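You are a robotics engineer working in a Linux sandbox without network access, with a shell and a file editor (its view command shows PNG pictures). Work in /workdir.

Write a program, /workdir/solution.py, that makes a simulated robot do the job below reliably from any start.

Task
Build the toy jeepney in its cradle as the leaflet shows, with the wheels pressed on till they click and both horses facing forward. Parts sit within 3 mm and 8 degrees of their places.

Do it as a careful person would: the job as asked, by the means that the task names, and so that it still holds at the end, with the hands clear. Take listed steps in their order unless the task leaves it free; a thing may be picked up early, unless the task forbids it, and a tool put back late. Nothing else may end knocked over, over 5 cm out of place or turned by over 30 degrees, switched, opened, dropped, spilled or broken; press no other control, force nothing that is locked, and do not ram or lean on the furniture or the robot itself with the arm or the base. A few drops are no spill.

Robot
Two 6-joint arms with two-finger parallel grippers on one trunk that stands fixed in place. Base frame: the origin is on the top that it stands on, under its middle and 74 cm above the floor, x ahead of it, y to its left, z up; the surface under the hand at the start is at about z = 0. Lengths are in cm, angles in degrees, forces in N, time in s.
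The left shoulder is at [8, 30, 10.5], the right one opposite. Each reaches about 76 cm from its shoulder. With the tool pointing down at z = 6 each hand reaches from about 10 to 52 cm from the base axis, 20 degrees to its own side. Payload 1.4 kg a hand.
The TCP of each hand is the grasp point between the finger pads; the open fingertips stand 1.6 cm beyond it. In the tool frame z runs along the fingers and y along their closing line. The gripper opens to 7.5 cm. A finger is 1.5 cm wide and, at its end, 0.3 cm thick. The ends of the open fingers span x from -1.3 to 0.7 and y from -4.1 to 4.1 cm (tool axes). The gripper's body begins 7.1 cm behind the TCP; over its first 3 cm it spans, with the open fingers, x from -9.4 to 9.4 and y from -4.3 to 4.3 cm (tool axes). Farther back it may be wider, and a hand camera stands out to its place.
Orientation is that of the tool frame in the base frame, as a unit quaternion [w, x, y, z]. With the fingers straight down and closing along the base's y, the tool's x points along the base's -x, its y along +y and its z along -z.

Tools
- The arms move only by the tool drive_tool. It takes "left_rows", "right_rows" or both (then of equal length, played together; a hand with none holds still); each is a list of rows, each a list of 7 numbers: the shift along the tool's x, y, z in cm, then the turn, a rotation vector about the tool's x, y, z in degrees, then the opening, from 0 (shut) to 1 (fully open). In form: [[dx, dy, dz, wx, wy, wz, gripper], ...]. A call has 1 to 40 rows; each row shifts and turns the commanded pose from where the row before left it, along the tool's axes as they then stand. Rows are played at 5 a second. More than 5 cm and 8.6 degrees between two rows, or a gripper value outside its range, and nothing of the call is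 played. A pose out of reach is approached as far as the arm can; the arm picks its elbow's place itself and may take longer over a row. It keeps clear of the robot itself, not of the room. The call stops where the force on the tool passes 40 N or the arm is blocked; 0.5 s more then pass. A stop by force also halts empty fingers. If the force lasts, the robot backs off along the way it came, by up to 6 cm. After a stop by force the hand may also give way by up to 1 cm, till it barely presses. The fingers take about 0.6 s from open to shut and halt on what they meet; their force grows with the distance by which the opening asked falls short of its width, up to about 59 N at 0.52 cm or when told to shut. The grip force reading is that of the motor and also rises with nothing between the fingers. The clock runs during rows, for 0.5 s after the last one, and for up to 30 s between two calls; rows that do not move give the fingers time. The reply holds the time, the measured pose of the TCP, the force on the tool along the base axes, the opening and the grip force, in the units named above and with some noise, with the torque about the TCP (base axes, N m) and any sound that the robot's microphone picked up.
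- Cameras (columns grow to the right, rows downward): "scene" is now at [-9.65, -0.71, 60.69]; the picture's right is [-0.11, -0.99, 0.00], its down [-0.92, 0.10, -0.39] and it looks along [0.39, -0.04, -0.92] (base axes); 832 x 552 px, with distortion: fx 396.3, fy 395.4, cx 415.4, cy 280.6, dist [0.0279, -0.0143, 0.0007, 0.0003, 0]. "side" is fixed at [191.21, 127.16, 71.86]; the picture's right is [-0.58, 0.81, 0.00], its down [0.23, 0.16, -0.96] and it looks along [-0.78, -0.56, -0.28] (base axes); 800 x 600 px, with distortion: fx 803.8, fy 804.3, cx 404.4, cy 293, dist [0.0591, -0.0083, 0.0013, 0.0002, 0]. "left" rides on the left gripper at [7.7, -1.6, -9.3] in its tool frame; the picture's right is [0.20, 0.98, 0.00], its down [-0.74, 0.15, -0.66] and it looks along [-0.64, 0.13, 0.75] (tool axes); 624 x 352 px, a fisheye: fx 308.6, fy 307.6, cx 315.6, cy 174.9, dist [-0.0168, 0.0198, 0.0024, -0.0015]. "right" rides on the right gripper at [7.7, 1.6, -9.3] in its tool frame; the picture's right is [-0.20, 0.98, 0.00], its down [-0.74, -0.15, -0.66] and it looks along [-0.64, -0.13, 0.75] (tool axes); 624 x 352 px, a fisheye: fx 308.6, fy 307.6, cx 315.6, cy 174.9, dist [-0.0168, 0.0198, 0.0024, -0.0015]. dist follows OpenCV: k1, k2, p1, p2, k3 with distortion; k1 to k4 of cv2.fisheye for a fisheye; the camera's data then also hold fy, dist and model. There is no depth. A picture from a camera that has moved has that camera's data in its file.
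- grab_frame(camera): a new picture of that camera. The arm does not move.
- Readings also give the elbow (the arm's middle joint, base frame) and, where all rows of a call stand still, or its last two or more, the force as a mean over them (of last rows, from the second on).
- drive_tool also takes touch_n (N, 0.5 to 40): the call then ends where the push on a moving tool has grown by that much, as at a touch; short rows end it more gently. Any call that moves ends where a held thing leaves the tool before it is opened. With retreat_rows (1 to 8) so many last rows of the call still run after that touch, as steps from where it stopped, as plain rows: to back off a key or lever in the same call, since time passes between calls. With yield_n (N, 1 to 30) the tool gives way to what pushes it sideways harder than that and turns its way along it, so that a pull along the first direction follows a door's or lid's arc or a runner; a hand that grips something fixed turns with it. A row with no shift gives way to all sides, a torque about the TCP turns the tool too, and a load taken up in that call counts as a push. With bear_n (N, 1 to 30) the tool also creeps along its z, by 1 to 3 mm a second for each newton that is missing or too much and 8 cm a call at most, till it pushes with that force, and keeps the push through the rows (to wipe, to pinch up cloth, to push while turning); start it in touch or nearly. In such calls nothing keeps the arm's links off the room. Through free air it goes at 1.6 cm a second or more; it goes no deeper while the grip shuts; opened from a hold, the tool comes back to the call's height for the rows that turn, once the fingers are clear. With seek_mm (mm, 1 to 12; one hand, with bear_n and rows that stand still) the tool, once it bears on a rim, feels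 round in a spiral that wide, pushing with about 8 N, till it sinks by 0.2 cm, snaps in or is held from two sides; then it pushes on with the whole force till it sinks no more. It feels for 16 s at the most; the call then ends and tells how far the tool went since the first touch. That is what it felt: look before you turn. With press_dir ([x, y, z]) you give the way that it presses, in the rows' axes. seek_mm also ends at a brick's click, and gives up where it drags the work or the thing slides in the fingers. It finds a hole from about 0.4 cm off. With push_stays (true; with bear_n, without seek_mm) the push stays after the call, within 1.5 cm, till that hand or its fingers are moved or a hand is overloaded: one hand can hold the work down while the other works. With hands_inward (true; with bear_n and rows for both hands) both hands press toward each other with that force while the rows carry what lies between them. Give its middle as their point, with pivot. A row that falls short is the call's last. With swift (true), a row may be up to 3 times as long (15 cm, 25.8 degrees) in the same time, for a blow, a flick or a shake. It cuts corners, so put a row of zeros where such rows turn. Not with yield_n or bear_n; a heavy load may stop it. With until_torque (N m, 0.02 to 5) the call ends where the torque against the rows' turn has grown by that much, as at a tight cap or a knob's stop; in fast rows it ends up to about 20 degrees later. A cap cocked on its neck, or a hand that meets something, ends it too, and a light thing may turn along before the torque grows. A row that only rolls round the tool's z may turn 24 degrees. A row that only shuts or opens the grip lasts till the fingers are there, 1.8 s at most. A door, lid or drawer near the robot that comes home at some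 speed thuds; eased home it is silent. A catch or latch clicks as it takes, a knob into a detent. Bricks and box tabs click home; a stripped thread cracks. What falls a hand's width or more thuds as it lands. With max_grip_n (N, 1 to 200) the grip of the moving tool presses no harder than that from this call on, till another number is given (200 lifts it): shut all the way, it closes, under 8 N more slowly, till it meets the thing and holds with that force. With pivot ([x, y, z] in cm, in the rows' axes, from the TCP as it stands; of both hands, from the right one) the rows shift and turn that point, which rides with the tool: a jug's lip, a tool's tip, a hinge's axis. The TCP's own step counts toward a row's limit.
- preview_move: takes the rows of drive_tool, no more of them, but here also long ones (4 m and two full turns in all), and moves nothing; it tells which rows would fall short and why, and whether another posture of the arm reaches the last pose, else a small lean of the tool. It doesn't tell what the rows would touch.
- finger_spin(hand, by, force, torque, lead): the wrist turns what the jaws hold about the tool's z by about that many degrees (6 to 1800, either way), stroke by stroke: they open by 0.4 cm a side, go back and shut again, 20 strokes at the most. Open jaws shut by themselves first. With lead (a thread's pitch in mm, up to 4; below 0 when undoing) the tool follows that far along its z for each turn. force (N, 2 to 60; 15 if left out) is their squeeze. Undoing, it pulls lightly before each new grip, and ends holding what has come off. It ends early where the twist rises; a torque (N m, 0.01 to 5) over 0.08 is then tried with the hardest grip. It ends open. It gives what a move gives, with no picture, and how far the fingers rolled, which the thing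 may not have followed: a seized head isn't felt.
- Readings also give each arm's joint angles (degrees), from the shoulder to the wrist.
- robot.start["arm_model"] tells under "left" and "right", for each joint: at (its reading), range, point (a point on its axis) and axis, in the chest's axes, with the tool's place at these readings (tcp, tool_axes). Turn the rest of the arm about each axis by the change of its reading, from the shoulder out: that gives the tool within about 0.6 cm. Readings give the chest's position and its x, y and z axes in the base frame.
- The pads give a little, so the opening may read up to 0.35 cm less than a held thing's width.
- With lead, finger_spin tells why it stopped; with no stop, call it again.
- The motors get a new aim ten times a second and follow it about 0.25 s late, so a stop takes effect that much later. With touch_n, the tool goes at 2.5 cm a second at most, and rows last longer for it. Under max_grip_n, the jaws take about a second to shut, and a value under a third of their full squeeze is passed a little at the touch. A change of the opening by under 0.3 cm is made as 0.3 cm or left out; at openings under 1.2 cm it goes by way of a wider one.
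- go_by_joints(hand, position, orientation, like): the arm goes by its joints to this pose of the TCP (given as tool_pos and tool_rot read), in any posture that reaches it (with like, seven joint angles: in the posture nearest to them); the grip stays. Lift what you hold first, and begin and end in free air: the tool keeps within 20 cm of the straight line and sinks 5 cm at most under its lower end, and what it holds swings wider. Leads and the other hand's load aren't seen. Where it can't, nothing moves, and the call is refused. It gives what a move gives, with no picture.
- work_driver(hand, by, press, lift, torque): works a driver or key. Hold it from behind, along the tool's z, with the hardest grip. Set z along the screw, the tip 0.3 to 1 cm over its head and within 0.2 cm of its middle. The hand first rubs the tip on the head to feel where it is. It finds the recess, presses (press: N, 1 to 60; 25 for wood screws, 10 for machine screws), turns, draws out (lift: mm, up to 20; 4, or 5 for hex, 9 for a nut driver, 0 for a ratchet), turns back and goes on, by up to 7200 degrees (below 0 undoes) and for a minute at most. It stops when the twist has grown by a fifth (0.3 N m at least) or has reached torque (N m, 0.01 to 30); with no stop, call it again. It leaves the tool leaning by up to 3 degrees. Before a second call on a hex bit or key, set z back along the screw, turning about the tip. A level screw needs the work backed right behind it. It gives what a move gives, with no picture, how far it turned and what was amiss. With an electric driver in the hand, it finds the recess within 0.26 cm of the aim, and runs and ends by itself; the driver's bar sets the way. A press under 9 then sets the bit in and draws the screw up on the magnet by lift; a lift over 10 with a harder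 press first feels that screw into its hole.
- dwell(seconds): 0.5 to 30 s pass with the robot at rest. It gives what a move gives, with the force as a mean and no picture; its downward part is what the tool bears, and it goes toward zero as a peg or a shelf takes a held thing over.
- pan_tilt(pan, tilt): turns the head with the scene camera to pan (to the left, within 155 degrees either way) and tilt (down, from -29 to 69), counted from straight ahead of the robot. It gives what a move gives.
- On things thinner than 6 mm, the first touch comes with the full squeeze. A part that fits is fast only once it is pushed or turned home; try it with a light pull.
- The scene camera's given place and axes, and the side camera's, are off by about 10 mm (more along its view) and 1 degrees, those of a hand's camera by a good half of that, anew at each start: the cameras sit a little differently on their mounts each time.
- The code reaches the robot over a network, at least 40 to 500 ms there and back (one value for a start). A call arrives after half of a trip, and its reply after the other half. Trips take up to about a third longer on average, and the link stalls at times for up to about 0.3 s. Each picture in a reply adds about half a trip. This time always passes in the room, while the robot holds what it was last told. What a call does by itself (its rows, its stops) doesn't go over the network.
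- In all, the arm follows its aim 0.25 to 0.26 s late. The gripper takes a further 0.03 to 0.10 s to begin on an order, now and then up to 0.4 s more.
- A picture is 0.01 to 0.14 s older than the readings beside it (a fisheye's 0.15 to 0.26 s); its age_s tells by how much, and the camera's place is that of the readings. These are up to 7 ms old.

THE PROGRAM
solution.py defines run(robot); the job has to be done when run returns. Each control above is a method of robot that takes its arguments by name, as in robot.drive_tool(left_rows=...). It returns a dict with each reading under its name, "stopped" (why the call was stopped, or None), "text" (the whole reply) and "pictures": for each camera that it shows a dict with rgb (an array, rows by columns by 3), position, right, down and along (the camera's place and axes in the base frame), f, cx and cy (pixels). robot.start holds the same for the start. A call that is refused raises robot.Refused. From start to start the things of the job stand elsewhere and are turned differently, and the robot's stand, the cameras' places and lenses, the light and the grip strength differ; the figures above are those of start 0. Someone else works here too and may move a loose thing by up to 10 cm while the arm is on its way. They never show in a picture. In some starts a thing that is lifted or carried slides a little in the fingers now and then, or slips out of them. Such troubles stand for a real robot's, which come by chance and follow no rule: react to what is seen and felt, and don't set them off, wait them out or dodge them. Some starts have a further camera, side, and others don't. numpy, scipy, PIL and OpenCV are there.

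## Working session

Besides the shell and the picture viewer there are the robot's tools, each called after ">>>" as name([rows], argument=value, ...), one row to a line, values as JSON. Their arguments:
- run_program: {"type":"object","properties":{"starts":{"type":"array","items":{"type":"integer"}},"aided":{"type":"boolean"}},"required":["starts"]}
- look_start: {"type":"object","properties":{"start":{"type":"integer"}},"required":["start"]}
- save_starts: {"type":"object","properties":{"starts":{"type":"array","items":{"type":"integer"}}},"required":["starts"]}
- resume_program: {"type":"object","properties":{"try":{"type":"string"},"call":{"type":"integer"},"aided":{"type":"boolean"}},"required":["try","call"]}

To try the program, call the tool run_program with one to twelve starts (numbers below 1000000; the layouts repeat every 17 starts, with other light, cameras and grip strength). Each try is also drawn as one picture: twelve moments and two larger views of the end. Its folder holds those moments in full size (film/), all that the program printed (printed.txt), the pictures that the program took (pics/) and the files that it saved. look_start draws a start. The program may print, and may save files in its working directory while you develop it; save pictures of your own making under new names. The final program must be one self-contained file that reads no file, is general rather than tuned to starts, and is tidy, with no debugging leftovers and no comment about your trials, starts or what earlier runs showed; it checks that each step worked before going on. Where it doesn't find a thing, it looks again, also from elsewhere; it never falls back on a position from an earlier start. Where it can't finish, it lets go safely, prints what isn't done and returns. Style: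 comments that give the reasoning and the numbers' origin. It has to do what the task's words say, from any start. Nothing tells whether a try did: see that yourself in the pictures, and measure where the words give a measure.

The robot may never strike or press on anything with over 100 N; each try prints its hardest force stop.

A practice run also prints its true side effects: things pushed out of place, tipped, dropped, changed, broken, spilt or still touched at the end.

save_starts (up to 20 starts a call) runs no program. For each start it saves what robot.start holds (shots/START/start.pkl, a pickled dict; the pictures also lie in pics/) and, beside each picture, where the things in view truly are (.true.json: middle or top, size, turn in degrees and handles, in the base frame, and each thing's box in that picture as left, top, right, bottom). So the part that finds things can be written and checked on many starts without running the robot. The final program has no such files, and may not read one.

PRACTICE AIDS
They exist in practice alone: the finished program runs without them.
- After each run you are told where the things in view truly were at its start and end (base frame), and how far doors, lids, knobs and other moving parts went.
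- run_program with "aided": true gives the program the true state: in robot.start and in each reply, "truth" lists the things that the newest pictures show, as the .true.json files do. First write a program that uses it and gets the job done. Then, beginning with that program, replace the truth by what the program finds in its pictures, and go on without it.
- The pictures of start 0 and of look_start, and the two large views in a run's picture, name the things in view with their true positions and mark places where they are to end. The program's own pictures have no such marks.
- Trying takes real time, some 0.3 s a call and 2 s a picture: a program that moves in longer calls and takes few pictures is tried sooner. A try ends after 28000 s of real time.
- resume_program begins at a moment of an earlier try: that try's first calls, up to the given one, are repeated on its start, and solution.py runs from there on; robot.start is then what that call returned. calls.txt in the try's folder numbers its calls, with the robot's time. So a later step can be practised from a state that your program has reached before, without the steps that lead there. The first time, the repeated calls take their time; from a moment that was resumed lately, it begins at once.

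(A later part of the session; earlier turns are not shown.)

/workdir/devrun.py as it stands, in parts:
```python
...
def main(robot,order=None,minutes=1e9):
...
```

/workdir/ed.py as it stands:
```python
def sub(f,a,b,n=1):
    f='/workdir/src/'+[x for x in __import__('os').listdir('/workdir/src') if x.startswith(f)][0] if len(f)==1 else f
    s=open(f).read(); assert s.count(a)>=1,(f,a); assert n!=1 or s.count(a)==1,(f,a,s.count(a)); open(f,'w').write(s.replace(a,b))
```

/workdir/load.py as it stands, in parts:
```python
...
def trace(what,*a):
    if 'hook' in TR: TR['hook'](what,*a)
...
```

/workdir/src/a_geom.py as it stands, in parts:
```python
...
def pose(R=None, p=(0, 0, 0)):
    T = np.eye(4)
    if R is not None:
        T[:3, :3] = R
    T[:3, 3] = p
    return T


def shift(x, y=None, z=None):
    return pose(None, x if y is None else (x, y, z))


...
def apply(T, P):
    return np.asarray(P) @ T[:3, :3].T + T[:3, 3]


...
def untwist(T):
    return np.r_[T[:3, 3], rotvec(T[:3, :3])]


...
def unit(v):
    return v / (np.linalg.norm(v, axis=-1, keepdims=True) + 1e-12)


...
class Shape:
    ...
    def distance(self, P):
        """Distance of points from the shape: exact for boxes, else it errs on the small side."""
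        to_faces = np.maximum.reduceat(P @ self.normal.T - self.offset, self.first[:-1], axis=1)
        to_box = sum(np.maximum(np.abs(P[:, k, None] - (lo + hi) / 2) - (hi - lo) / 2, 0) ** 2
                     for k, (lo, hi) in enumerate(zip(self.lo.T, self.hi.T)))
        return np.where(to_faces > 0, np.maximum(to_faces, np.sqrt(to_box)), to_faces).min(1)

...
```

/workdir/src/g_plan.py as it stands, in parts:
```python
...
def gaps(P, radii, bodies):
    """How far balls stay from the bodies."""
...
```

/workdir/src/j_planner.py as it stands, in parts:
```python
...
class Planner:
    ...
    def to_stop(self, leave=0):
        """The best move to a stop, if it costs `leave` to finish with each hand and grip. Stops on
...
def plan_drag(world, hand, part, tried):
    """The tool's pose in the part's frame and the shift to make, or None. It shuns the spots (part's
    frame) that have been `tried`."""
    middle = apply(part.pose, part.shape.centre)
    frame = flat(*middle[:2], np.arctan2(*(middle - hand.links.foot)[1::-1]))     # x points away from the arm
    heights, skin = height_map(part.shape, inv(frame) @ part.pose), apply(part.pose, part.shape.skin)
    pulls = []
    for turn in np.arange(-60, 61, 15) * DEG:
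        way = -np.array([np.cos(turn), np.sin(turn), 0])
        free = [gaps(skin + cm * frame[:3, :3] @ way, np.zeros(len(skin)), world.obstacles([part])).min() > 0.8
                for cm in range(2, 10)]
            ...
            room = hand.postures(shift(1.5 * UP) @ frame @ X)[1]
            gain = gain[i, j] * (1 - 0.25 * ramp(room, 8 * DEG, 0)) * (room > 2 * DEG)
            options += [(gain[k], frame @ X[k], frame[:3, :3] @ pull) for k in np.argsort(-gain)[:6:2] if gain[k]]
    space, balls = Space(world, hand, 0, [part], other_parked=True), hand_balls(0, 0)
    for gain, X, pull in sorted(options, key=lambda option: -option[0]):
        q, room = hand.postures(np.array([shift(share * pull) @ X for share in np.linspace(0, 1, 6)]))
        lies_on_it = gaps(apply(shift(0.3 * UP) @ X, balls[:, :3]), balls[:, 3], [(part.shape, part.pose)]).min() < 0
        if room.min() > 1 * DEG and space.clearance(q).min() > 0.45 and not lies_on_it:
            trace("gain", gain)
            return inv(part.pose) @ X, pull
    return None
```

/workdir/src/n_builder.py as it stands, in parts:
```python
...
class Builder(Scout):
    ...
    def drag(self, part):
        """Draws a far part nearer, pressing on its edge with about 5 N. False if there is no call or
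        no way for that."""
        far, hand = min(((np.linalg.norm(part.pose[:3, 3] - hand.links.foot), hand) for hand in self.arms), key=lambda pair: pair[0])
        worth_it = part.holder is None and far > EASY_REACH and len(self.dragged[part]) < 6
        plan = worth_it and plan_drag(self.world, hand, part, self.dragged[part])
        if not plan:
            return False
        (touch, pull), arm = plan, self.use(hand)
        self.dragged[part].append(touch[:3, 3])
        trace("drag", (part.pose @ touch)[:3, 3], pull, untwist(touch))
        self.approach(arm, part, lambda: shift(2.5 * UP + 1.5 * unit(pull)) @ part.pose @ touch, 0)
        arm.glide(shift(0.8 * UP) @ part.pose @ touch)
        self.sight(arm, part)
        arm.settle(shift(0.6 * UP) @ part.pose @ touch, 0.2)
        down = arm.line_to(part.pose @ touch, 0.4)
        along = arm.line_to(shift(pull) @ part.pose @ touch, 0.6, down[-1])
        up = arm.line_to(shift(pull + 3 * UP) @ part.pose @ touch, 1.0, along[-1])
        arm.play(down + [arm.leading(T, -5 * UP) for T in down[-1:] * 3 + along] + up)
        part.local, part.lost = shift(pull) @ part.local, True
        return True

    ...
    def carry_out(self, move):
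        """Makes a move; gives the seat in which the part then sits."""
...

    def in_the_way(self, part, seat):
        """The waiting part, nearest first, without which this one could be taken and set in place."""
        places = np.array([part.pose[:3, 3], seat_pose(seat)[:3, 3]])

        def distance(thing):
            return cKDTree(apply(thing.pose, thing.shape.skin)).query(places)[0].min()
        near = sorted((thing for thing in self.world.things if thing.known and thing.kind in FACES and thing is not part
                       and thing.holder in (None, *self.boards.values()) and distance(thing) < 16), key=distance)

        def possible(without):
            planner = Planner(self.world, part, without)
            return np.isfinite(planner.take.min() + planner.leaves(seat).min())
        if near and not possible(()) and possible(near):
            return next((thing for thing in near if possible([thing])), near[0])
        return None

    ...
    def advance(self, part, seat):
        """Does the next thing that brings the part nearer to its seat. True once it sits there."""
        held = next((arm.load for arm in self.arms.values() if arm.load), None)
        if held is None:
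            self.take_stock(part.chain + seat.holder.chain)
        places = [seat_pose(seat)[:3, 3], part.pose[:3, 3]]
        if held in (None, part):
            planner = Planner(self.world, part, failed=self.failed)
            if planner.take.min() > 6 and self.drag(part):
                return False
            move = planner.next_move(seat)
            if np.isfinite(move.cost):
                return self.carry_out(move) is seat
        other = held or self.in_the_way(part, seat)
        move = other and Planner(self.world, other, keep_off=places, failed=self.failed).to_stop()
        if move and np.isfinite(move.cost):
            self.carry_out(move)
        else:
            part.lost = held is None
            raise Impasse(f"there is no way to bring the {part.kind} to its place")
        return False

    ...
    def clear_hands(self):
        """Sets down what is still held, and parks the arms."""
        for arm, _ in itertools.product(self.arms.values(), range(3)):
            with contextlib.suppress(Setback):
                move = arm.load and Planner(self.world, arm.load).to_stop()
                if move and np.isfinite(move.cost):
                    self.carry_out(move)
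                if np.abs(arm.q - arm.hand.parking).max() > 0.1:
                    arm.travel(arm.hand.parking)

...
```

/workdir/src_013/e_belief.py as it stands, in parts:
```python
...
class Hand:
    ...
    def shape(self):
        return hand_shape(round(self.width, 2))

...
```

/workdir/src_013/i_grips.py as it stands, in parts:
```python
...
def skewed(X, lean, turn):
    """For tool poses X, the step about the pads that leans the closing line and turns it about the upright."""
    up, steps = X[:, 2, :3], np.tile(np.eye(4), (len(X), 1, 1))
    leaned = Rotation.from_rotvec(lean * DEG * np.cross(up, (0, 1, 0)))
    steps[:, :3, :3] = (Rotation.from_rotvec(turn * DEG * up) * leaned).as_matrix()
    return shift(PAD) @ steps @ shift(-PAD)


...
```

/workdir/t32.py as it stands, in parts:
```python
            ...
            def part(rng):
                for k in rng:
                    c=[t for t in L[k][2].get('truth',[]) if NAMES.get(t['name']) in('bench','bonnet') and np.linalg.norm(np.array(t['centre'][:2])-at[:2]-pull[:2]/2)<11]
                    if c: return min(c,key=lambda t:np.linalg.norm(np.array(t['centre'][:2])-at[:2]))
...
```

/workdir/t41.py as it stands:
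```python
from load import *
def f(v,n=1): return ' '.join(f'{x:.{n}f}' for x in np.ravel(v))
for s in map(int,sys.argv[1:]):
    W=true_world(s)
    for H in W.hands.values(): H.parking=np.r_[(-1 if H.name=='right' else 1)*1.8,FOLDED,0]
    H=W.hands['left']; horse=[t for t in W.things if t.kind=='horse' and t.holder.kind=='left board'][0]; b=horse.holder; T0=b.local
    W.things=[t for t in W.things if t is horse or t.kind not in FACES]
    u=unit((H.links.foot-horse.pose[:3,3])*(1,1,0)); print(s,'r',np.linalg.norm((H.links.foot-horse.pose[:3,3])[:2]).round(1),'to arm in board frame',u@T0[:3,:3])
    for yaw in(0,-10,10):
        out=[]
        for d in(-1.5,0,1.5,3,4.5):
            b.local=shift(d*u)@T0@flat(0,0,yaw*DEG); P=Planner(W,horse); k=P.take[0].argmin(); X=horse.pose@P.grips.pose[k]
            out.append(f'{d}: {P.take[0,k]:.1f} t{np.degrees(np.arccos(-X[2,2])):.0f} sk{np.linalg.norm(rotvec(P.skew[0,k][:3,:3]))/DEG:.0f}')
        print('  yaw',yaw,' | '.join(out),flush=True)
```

```bash
cd /workdir; cat src/k_scout.py
```

```text
# ----------------------------------------------------------------------------------------------
# Looking for things.
# ----------------------------------------------------------------------------------------------
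FOLDED = np.array([-20, 88, 79, 0]) * DEG       # shoulder to swing, with the hand high and near its foot
IN_SLOT = spread((0.08, 0.08, 0.02), (1, 1, 2))


class Scout:
    """The arms, all the things, and the ways of finding out where these are."""

    def __init__(self, robot):
        self.world = World(robot.start)
        self.arms = {hand: Arm(robot, self.world, hand) for hand in self.world.hands.values()}
        self.left, self.right = self.arms.values()
        self.chassis = self.world.add("chassis")
        self.boards = {side: self.world.add(name + " board") for side, name in ((1, "left"), (-1, "right"))}
        self.leaflet = self.world.add("leaflet")
        self.missing = {self.leaflet}       # not worth another search until they are needed
        self.loose = [self.world.add(kind) for kind in ("roof", "bonnet", "bench", "bench", "sign")]
        self.roof, self.bonnet, *self.benches, self.sign = self.loose
        # The sign's slot in the right board is empty.
        self.stock = {side: [] for side in SIDES}
        for side, board in self.boards.items():
            for kind, T, _ in board_slots(side)[:5 if side > 0 else 4]:
                self.stock[side].append(self.world.add(kind))
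                self.stock[side][-1].put(board, T, IN_SLOT)

    def survey(self):
        """The left camera sweeps the table from high up, and all things are sought in its pictures.
        The fingers show in them too, open and nearly shut, which tells how the camera sits."""
        world, shots = self.world, []
        for arm in (self.right, self.left):
            with contextlib.suppress(Setback):
                arm.travel(np.r_[arm.q[0], FOLDED, arm.q[5]])
        for slew in (78, 56, 34, 12, -10, -32, -54, -72):
            with contextlib.suppress(Setback):
                self.left.travel(np.array([slew, -18, 84, 80, 10, 95]) * DEG, OPEN if slew > 20 else 1.2)
            shots.append(self.left.shoot())
        for k in (2, 3, 1, 4):
            world.track(shots[k], self.left.hand)
        things = (self.chassis, *self.boards.values(), self.leaflet, *self.loose)
        sure = {thing: self.find_in(shots, thing) > 0.5 for thing in things}
        sure[self.sign] &= any(world.read_sign(shot, self.sign) for shot in shots if self.sign.known)
        for arm in self.arms.values():
            arm.to_present()
            arm.hand.parking = self.parking(arm)
        for thing in things:
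            if not sure[thing] and thing not in self.missing:
                with contextlib.suppress(Setback):
                    self.search(thing, () if thing.known else shots)
        if self.chassis.known and not self.leaflet.known:
            with contextlib.suppress(Setback):
                self.find_in([self.view(apply(self.chassis.pose, (15, 0, 10)))], self.leaflet)

    def parking(self, arm):
        """A folded posture, to which the arm can swing freely, that points away from all the work."""
        q = np.array([np.r_[slew, FOLDED, 0] for slew in np.arange(-135, 136, 15) * DEG])
        work = np.array([thing.pose[:3, 3] for thing in self.world.things if thing.known] +
                        [other.links.foot for other in self.arms if other is not arm.hand])
        away = cKDTree(work).query(arm.hand.links.forward(q)[0][:, :3, 3] * (1, 1, 0))[0]
        clear, now = Space(self.world, arm.hand, OPEN).clearance(q), np.abs(q[:, 0] - arm.q[0]).argmin()
        tightest = np.array([clear[min(k, now):max(k, now) + 1].min() for k in range(len(q))])
        return q[np.argmax(np.minimum(away, 35) + 10 * tightest - np.abs(q[:, 0]))]

    def use(self, hand):
        """Gives the arm of that hand, with the other one out of its way."""
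        for other in self.arms.values():
            if other.hand is not hand and np.abs(other.q - other.hand.parking).max() > 0.1:
                other.travel(other.hand.parking)
        return self.arms[hand]

    def find_in(self, shots, thing, near=None):
        """Seeks a thing afresh in these pictures, anywhere or near a place. Gives the score."""
        side = next((side for side, board in self.boards.items() if board is thing), 0)

        def where(place):
            if self.chassis.known:      # the boards flank it, and the leaflet stands behind it
                x, y, _ = apply(inv(self.chassis.pose), [*place, 0])
                if side * y < 0 or (thing is self.leaflet and np.hypot(x - 30, y) > 25):
                    return False
            return near is None or np.linalg.norm(place - near[:2]) < 16
        # A board is sought together with its wheels and panel, which tell its ends apart.
        carried = [solid for part in self.world.things if part.holder is thing and part.kind in ("wheel", "panel")
                   for solid in moved(part.shape.solids, part.local)]
        rests = [resting(thing.kind, turn) for turn in [(0, 0, 0), *TUMBLED.get(thing.kind, ())]]
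        score = self.world.find(thing, shots, rests, Shape(thing.shape.solids + carried), where)
        if score and thing is self.leaflet and self.chassis.known and (inv(self.chassis.pose) @ thing.pose)[0, 0] < 0.9:
            thing.local, score = None, 0        # it has to face the jeepney
        if score and thing in self.loose and self.may_lean(thing):
            thing.loosen(spread((0.3, 0.3, 0.5), (8, 8, 2)))
        if score:
            self.world.track_in(shots, thing)
        for arm in self.arms.values():
            arm.to_present()
        return score

    def may_lean(self, thing):
        """A thing that seems to touch another may lie on it."""
        skin = apply(thing.pose, thing.shape.skin)
        return gaps(skin, np.zeros(len(skin)), self.world.bodies([thing])).min() < 0.5

    def vantage(self, place, without=(), eyes=(), facing=None):
        """An arm and a posture with a clear view of the place, from elsewhere than these `eyes`,
        and if possible of a face with the normal `facing`."""
        options, bodies = [], self.world.bodies(without)
        aim = np.array([0, -np.sin(12 * DEG), np.cos(12 * DEG)])      # the fingers fill the lower half
        for hand, arm in self.arms.items():
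            slew = np.arctan2(*(place - hand.links.foot)[1::-1])
            q = np.array([(slew, 0, np.pi / 2, (90 - lean) * DEG, 0, roll * DEG)
                          for lean in (-25, -5, 15, 35, 55) for roll in (-100, -60, -25, 0, 25, 60, 100)])
            cameras = np.tile(hand.links.forward(q)[0] @ hand.camera.local, (4, 1, 1))
            distance, sight = np.repeat([20, 25, 32, 42], len(q)), cameras[:, :3, :3] @ aim
            cameras[:, :3, 3] = place - distance[:, None] * sight
            q, room = hand.postures(cameras @ inv(hand.camera.local))
            clear = Space(self.world, hand, OPEN, other_parked=True).clearance(q)
            hidden = cast([(shape, shift(-place) @ T) for shape, T in bodies], -sight)[0] < distance
            cost = distance / 8 + 5 * (1 + sight[:, 2]) + 0.4 * np.abs(q - arm.q).sum(1) + 20 * hidden
            cost += sum(6 * ramp(sight @ unit(place - eye), 0.8, 1) for eye in eyes) + 2 * (arm is self.right)
            cost += 0 if facing is None else 10 * ramp(np.abs(sight @ facing), 0.65, 0.3)
            options += [(cost[k], len(options) + k, arm, q[k]) for k in np.flatnonzero((room > 0.05) & (clear > 2.5))]
        if not options:
            raise Setback("no view of the place")
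        return min(options, key=lambda option: option[0])[2:]

    def view(self, place, without=(), eyes=(), facing=None):
        arm, q = self.vantage(place, without, eyes, facing)
        self.use(arm.hand).travel(q, None if arm.load else OPEN)
        return arm.shoot()

    def study(self, shot, *things):
        """Follows the things and what holds them; tells for each whether it is where it should be.
        The fingers and the jeepney so far serve as landmarks, the clearest first, as a scrap of an edge
        may be taken for its neighbour. Loose things close by are checked too: they may have been moved."""
        world, found = self.world, {}
        if shot.width > 0.3:        # shut fingers hide each other's edges
            world.track(shot, shot.hand)
        asked = [link for thing in things for link in thing.chain if link.known]
        distance = {thing: np.linalg.norm(thing.pose[:3, 3] - shot.hand.camera.pose[:3, 3])
                    for thing in world.things if thing.known and thing not in asked}
        marks = [thing for thing in distance if self.chassis in thing.chain[:-1] and thing.kind != "horse" and distance[thing] < 28]
        for thing in sorted(marks + [self.chassis] * self.chassis.known, key=lambda thing: -world.clearness(shot, thing)):
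            found[thing] = world.follow(shot, thing) if thing is self.chassis else world.track(shot, thing)
        for thing in asked:
            if thing not in found:
                found[thing] = world.follow(shot, thing)
        for thing in distance:
            if thing.holder is None and thing not in (self.leaflet, self.chassis) and distance[thing] < 35:
                thing.lost = world.follow(shot, thing) is False and distance[thing] < 28
        trace("look", self, shot, things, found)
        return found

    def look(self, arm, *things):
        return self.study(arm.shoot(), *things)

    def shown(self, shot, places):
        """Which of the places a picture shows, from near enough to find a small part there."""
        shot.hand.stand_at(shot.q, shot.width)
        seen, scene = apply(inv(shot.hand.camera.pose), places), self.world.scene(shot.hand)
        self.arms[shot.hand].to_present()
        distance = np.linalg.norm(seen, axis=1)
        return shot.view.shows(shot.view.project(seen), 25) & (distance < 55) & (cast(scene, unit(seen))[0] > distance - 2)

    def keep_above(self, thing):
        """A lost thing may be anywhere within 10 cm. The arms rise above all that, and stay there."""
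        top = 7.5 if thing in self.boards.values() else 4.5
        fence = [(Shape([rod((0, 0), thing.shape.radius + 10, 2, 0, top, ANY)]), shift(thing.pose[:3, 3] * (1, 1, 0)))]
        for hand, arm in self.arms.items():
            space = Space(self.world, hand, OPEN)
            q = np.array([arm.q, *space.exits(arm.q)])
            centres, radii = arm_balls(hand, q, OPEN)
            free = np.array([gaps(balls, radii, fence).min() > 1 for balls in centres])
            if not free[0] and (free & (space.clearance(q) > 1)).any():
                arm.travel(q[np.argmax(free & (space.clearance(q) > 1))])
        self.world.fenced_off = fence

    def search(self, thing, shots=()):
        """Seeks a thing that is lost, or not sure; `shots` have been searched for it in vain."""
        thing.lost = True
        try:
            if thing.placed:
                self.keep_above(thing)
            if not any(self.spotted(shot, thing) for shot in self.sweep(thing, shots)):
                self.missing.add(thing)
        finally:
            self.world.fenced_off = []

    def sweep(self, thing, shots):
        """Pictures of where the thing was, from two sides, then of what none has shown, nearest first."""
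        grid = np.array([(x, y, 1.5) for x in range(-25, 71, 6) for y in range(-45, 96, 6)])
        places = grid[self.world.on_table(grid, -12)]
        start = apply(thing.pose, thing.shape.centre) if thing.placed else places.mean(0)
        places = places[np.argsort(np.linalg.norm(places - start, axis=1))]
        unseen, eyes = np.ones(len(places), bool), []
        for shot in shots:
            unseen &= ~self.shown(shot, places)
        for k in range(16):
            place = start if k < 2 and thing.placed else places[unseen.argmax()]
            unseen &= np.linalg.norm(places - place, axis=1) > 1
            try:
                shot = self.view(place, eyes=eyes[-1:])
            except Setback:
                continue
            eyes.append(shot.hand.camera.pose[:3, 3])
            unseen &= ~self.shown(shot, places)
            unseen |= not unseen.any()
            yield shot

    def spotted(self, shot, thing):
        """Whether the picture shows a lost thing: in its slot after all, or else somewhere else."""
        self.study(shot, *thing.chain[-2:-1])
        if thing.holder is not None:
            thing.lost = False
            if thing.known and self.world.follow(shot, thing):
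                return True
        return bool(self.find_in([shot], thing)) and self.confirm(thing, shot)

    def confirm(self, thing, shot):
        """A find counts if it was seen well and whole, or else if a look from elsewhere bears it out.
        A sign has to be read: other yellow things look like it, and it may be upside down."""
        middle, eyes, is_sign = apply(thing.pose, thing.shape.centre), [shot.hand.camera.pose[:3, 3]], thing is self.sign
        corners = apply(inv(shot.hand.camera.pose) @ thing.pose, thing.shape.skin)
        whole = shot.view.shows(shot.view.project(corners), 10).all() and np.linalg.norm(middle - eyes[0]) < 30
        well_seen = whole and self.world.match(shot, thing).score > 0.62
        if well_seen and not self.may_lean(thing) and (not is_sign or self.world.read_sign(shot, thing)):
            return True
        second = self.view(middle, [thing], eyes, thing.pose[:3, 0] if is_sign else None)
        as_expected = self.study(second, thing)[thing] and self.world.match(second, thing).score > 0.7
        if as_expected or self.find_in([second], thing, middle):
            well_seen &= bool(self.world.track(shot, thing))
            if is_sign and not any(self.world.read_sign(picture, thing) for picture in (second, shot)):
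                thing.lost = not (well_seen and thing.pose[2, 2] > 0.8)
        for arm in self.arms.values():
            arm.to_present()
        return thing.known
```

```bash
cd /workdir; export OMP_NUM_THREADS=1 OPENBLAS_NUM_THREADS=1; timeout 300 python t41.py 8 3 > o2.txt; python - <<'E'
from ed import sub
sub('i','''def skewed(X, lean, turn):
    """For tool poses X, the step about the pads that leans the closing line and turns it about the upright."""
    up, steps = X[:, 2, :3], np.tile(np.eye(4), (len(X), 1, 1))
    leaned = Rotation.from_rotvec(lean * DEG * np.cross(up, (0, 1, 0)))
    steps[:, :3, :3] = (Rotation.from_rotvec(turn * DEG * up) * leaned).as_matrix()
    return shift(PAD) @ steps @ shift(-PAD)
''','''def skewed(X, lean, turn, below):
    """For tool poses X, the step that leans the closing line and turns it about the upright, about
    points that lie `below` the pads."""
    up, steps = X[:, 2, :3], np.tile(np.eye(4), (len(X), 1, 1))
    leaned, pivot = Rotation.from_rotvec(lean * DEG * np.cross(up, (0, 1, 0))), PAD - below[:, None] * up
    turned = Rotation.from_rotvec(turn * DEG * up) * leaned
    steps[:, :3, :3], steps[:, :3, 3] = turned.as_matrix(), pivot - turned.apply(pivot)
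    return steps
''')
sub('j','''        X = part.pose @ grips.pose
        for extra''','''        X = part.pose @ grips.pose
        # In a slot, the part has to lean about its foot, or it would push the board along.
        lever = (X[:, 2] @ np.r_[PAD, 1] - part.pose[2, 3] - 0.4) * (part.holder is not None)
        for extra''')
sub('j','''                skew = skewed(X[i], lean, turn)
                opening = np.minimum(grips.width[i] + SPARE_TO_TAKE + np.hypot(lean, turn) / 14, OPEN)
''','''                skew = skewed(X[i], lean, turn, lever[i])
                spare = SPARE_TO_TAKE + np.hypot(lean, turn) / 14 + np.round(2 * lever[i] * np.sin(abs(lean) * DEG), 1)
                opening = np.minimum(grips.width[i] + spare, OPEN)
''')
E
cat o2.txt; timeout 300 python t41.py 8 3; grep "CHECK\|SETBACK" /tmp/fk/0/log.txt | tail -3
```

```text
8 r 63.1 to arm in board frame [-0.82 -0.57  0.  ]
  yaw 0 -1.5: 6.0 t50 sk16 | 0: 5.6 t40 sk8 | 1.5: 5.0 t30 sk8 | 3: 3.5 t40 sk0 | 4.5: 2.3 t30 sk0
  yaw -10 -1.5: 5.3 t50 sk8 | 0: 5.2 t40 sk16 | 1.5: 4.7 t40 sk8 | 3: 4.8 t30 sk16 | 4.5: 3.1 t30 sk8
  yaw 10 -1.5: 9.0 t40 sk17 | 0: 6.5 t50 sk16 | 1.5: 5.0 t30 sk16 | 3: 4.1 t40 sk8 | 4.5: 2.9 t30 sk8
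3 r 61.0 to arm in board frame [-0.67 -0.75  0.  ]
  yaw 0 -1.5: 9.5 t40 sk13 | 0: 5.2 t30 sk16 | 1.5: 4.7 t30 sk8 | 3: 2.9 t30 sk8 | 4.5: 1.5 t30 sk0
  yaw -10 -1.5: 6.1 t30 sk16 | 0: 4.9 t30 sk16 | 1.5: 2.9 t30 sk8 | 3: 1.3 t30 sk0 | 4.5: 0.7 t30 sk0
  yaw 10 -1.5: 5.4 t40 sk16 | 0: 5.2 t40 sk16 | 1.5: 4.9 t30 sk16 | 3: 3.9 t30 sk8 | 4.5: 2.8 t30 sk8
8 r 63.1 to arm in board frame [-0.82 -0.57  0.  ]
  yaw 0 -1.5: 5.9 t50 sk16 | 0: 5.1 t50 sk8 | 1.5: 5.1 t30 sk8 | 3: 3.5 t40 sk8 | 4.5: 2.3 t30 sk0
  yaw -10 -1.5: 5.7 t40 sk16 | 0: 5.2 t40 sk16 | 1.5: 4.5 t40 sk8 | 3: 4.8 t30 sk16 | 4.5: 2.9 t30 sk8
  yaw 10 -1.5: 8.6 t50 sk17 | 0: 6.1 t50 sk16 | 1.5: 5.0 t30 sk16 | 3: 3.9 t40 sk8 | 4.5: 2.7 t30 sk8
3 r 61.0 to arm in board frame [-0.67 -0.75  0.  ]
  yaw 0 -1.5: 6.9 t30 sk16 | 0: 5.0 t30 sk16 | 1.5: 4.3 t30 sk8 | 3: 2.7 t30 sk8 | 4.5: 1.5 t30 sk0
  yaw -10 -1.5: 5.6 t30 sk16 | 0: 4.6 t30 sk8 | 1.5: 2.8 t30 sk8 | 3: 1.3 t30 sk0 | 4.5: 0.7 t30 sk0
  yaw 10 -1.5: 5.3 t40 sk16 | 0: 4.4 t40 sk8 | 1.5: 4.8 t30 sk16 | 3: 3.5 t30 sk8 | 4.5: 2.7 t30 sk8
CHECKPOINT 2 call 66
CHECKPOINT 3 call 84
CHECKPOINT 4 call 102
```

```bash
cd /workdir; export OMP_NUM_THREADS=1 OPENBLAS_NUM_THREADS=1; grep -n "plan_drag" *.py src/*.py | cut -c1-120; python - <<'E'
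from ed import sub
sub('j','''    """The tool's pose in the part's frame and the shift to make, or None. It shuns the spots (part's
    frame) that have been `tried`."""''','''    """How many cm nearer the part is likely to come, the tool's pose in the part's frame, and the
    shift to make. It shuns the spots (part's frame) that have been `tried`."""''')
sub('j','''            trace("gain", gain)
            return inv(part.pose) @ X, pull
    return None''','''            return gain, inv(part.pose) @ X, pull
    return 0, None, None''')
sub('n','''        """Draws a far part nearer, pressing on its edge with about 5 N. False if there is no call or
        no way for that."""
        far, hand = min(((np.linalg.norm(part.pose[:3, 3] - hand.links.foot), hand) for hand in self.arms), key=lambda pair: pair[0])
        worth_it = part.holder is None and far > EASY_REACH and len(self.dragged[part]) < 6
        plan = worth_it and plan_drag(self.world, hand, part, self.dragged[part])
        if not plan:
            return False
        (touch, pull), arm = plan, self.use(hand)
        self.dragged[part].append(touch[:3, 3])
        trace("drag", (part.pose @ touch)[:3, 3], pull, untwist(touch))
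''','''        """Draws a far part nearer, pressing on its edge with about 5 N, or first clears the way for
        that. False if there is no call for it, or no means."""
        place, skin = part.pose[:3, 3], apply(part.pose, part.shape.skin)
        hand = min(self.arms, key=lambda hand: np.linalg.norm(hand.links.foot - place))
        if part.holder is not None or np.linalg.norm(hand.links.foot - place) < EASY_REACH or len(self.dragged[part]) > 5:
            return False
        gain, touch, pull = plan_drag(self.world, hand, part, self.dragged[part])
        way = unit(hand.links.foot - place)
        blockers = [thing for cm in range(2, 8) for thing in self.waiting(part)
                    if gaps(skin + cm * way, np.zeros(len(skin)), [(thing.shape, thing.pose)]).min() < 0.8]
        if gain < 3.5 and blockers and self.clear_away(blockers[0], [place, place + 6 * way]):
            return True
        if not gain:
            return False
        arm = self.use(hand)
        self.dragged[part].append(touch[:3, 3])
        trace("drag", gain, (part.pose @ touch)[:3, 3], pull, untwist(touch))
''')
sub('n','''    def in_the_way(self, part, seat):''','''    def waiting(self, besides):
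        """The parts that are not yet built in."""
        return [thing for thing in self.world.things if thing.known and thing.kind in FACES and thing is not besides
                and thing.holder in (None, *self.boards.values())]

    def clear_away(self, part, places):
        """Makes a move that takes the part away from these places, or else gives False."""
        move = Planner(self.world, part, keep_off=places, failed=self.failed).to_stop()
        if np.isfinite(move.cost):
            self.carry_out(move)
        return np.isfinite(move.cost)

    def in_the_way(self, part, seat):''')
sub('n','''        near = sorted((thing for thing in self.world.things if thing.known and thing.kind in FACES and thing is not part
                       and thing.holder in (None, *self.boards.values()) and distance(thing) < 16), key=distance)
''','''        near = sorted((thing for thing in self.waiting(part) if distance(thing) < 16), key=distance)
''')
sub('n','''        move = other and Planner(self.world, other, keep_off=places, failed=self.failed).to_stop()
        if move and np.isfinite(move.cost):
            self.carry_out(move)
        else:
            part.lost''','''        if not (other and (self.clear_away(other, places) or self.drag(other))):
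            part.lost''')
sub('n','''                move = arm.load and Planner(self.world, arm.load).to_stop()
                if move and np.isfinite(move.cost):
                    self.carry_out(move)
''','''                if arm.load:
                    self.clear_away(arm.load, [])
''')
sub('n','''        if gain < 3.5 and blockers and self.clear_away(blockers[0], [place, place + 6 * way]):
''','''        if gain < 3.5 and blockers and (self.clear_away(blockers[0], [place, place + 6 * way]) or self.drag(blockers[0])):
''')
E
timeout 500 python fake.py 13 "steps=[4,5]"; grep -E "MOVE|drag|SETBACK|SIM" /tmp/fk/13/log.txt | cut -c1-150;  grep "CHECK\|SETBACK" /tmp/fk/0/log.txt | tail -3; cat o1.txt
```

```text
t24.py:10:            t0=time.time(); p=plan_drag(W,H,t)
t27.py:5:touch,pull=plan_drag(B.world,hand,part)
src/j_planner.py:215:def plan_drag(world, hand, part, tried):
src/n_builder.py:82:        plan = worth_it and plan_drag(self.world, hand, part, self.dragged[part])
13 MISSING wheel,wheel,panel,horse,wheel,wheel,panel,horse,windscreen,bonnet,roof,sign 129s robot 173s rss 286MB 
  22   26.1   0.7m MOVE bonnet left cost 7.0 grip 0.66 0.00 2.83 | 169.1 0.0 -61.6 skew 0 0 0 to table
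  43   58.6   1.0m    drag 8.28 74.08 53.20 3.05 -8.54 -2.86 0.00 0.12 -0.71 3.05 -0.89 -2.50 1.53
  54   81.5   1.3m MOVE bench left cost 11.7 grip 2.56 -0.00 2.48 | -0.0 -150.0 -0.0 skew 12 -1 -5 to table
  62   92.5   1.3m    SETBACK the fingers did not close on the bench
  62   92.5   1.6m MOVE bench left cost 11.4 grip 2.95 -0.00 2.15 | -163.1 0.0 76.1 skew -8 -0 -6 to table
  83  125.8   1.7m MOVE bench left cost 1.1 grip 0.25 -0.00 2.52 | -179.3 0.0 15.7 skew 0 0 0 to chassis
 101  149.4   2.1m MOVE bench left cost 8.0 grip 4.60 -0.00 2.46 | -177.3 0.0 31.3 skew -15 0 5 to chassis
CHECKPOINT 11 call 286
CHECKPOINT 12 call 305
CHECKPOINT 13 call 322
Traceback (most recent call last):
  File "/workdir/devrun.py", line 69, in main
    if order is None: load.run(R)
                      ~~~~~~~~^^^
  File "/workdir/src/n_builder.py", line 297, in run
    action(part, seat)
    ~~~~~~^^^^^^^^^^^^
  File "/workdir/src/n_builder.py", line 247, in mount
    if self.advance(part, seat):
       ~~~~~~~~~~~~^^^^^^^^^^^^
  File "/workdir/src/n_builder.py", line 232, in advance
    return self.carry_out(move) is seat
           ~~~~~~~~~~~~~~^^^^^^
  File "/workdir/src/n_builder.py", line 190, in carry_out
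    self.place(arm, turned)
    ~~~~~~~~~~^^^^^^^^^^^^^
  File "/workdir/src/n_builder.py", line 117, in place
    self.look(arm, *watch)
    ~~~~~~~~~^^^^^^^^^^^^^
  File "/workdir/src/k_scout.py", line 155, in look
    return self.study(arm.shoot(), *things)
           ~~~~~~~~~~^^^^^^^^^^^^^^^^^^^^^^
  File "/workdir/src/k_scout.py", line 151, in study
    trace("look", self, shot, things, found)
    ~~~~~^^^^^^^^^^^^^^^^^^^^^^^^^^^^^^^^^^^
  File "/workdir/load.py", line 4, in trace
    if 'hook' in TR: TR['hook'](what,*a)
                     ~~~~~~~~~~^^^^^^^^^
  File "/workdir/devrun.py", line 39, in hook
    pickle.dump((shot.view.image.clip(0,255).astype(np.uint8),shot.hand.lens,[(sh.solids,T) for sh,T in B.world.scene(shot.hand)]),open(f'o{R.n:04d}.pkl','wb'))
                                                                                                                                   ~~~~^^^^^^^^^^^^^^^^^^^^^^^^
FileNotFoundError: [Errno 2] No such file or directory: 'o0564.pkl'

0 MISSING wheel,wheel,bench,panel,horse,wheel,wheel,bench,panel,horse,windscreen,bonnet,roof,sign 515s robot 908s rss 304MB 
```

```bash
cd /workdir; sleep 45; cat o1.txt | tail -2 | cut -c1-300; tail -3 /tmp/fk/0/log.txt | cut -c1-200; cat > sol_main.py <<'E'
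import sys,os; sys.path.insert(0,'/workdir')
os.environ['OMP_NUM_THREADS']=os.environ['OPENBLAS_NUM_THREADS']='1'
import devrun,load
from devrun import *
cv2.setNumThreads(1)
def run(robot):
    main(robot,None,100)
E
cp sol_main.py solution.py; rm -rf src_014; cp -r src src_014; ls STOP; df -h /workdir | tail -1; du -sh runs
```

```text
0 MISSING wheel,wheel,bench,panel,horse,wheel,wheel,bench,panel,horse,windscreen,bonnet,roof,sign 515s robot 908s rss 304MB 
 352  622.1   4.1m    corners 0.03 0.03 0.03 0.03 0.21 0.21 0.21 0.21 0.02 0.01
 353  626.3   4.1m l rows 15  lag 0.06 0.04 0.05 | 0.0 0.2 -0.1 F 0 0 0 w 7.5  
END real 246.47106099128723 cpu 240.969518126
/dev/vda        252G   10G   72G  13% /
6.7G	runsls: cannot access 'STOP': No such file or directory
```

```bash
cd /workdir; head -c 300 o1.txt; grep -c SETBACK /tmp/fk/0/log.txt; grep -E "SIM|SETBACK" /tmp/fk/0/log.txt | head
```

```text
The jeepney is built.
0 OK 246s robot 626s rss 306MB 
vrun.py", line 69, in main
    if order is None: load.run(R)
                      ~~~~~~~~^^^
  File "/workdir/src/n_builder.py", line 297, in run
    action(part, seat)
    ~~~~~~^^^^^^^^^^^^
  File "/workdir/src/n_builder.py", line 247, in mou3
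 142  221.7   1.6m    SETBACK the left board is not where it was
 185  294.2   2.1m    SETBACK the right board is not where it was
 193  331.2   2.2m    SETBACK the right board is not where it was
```

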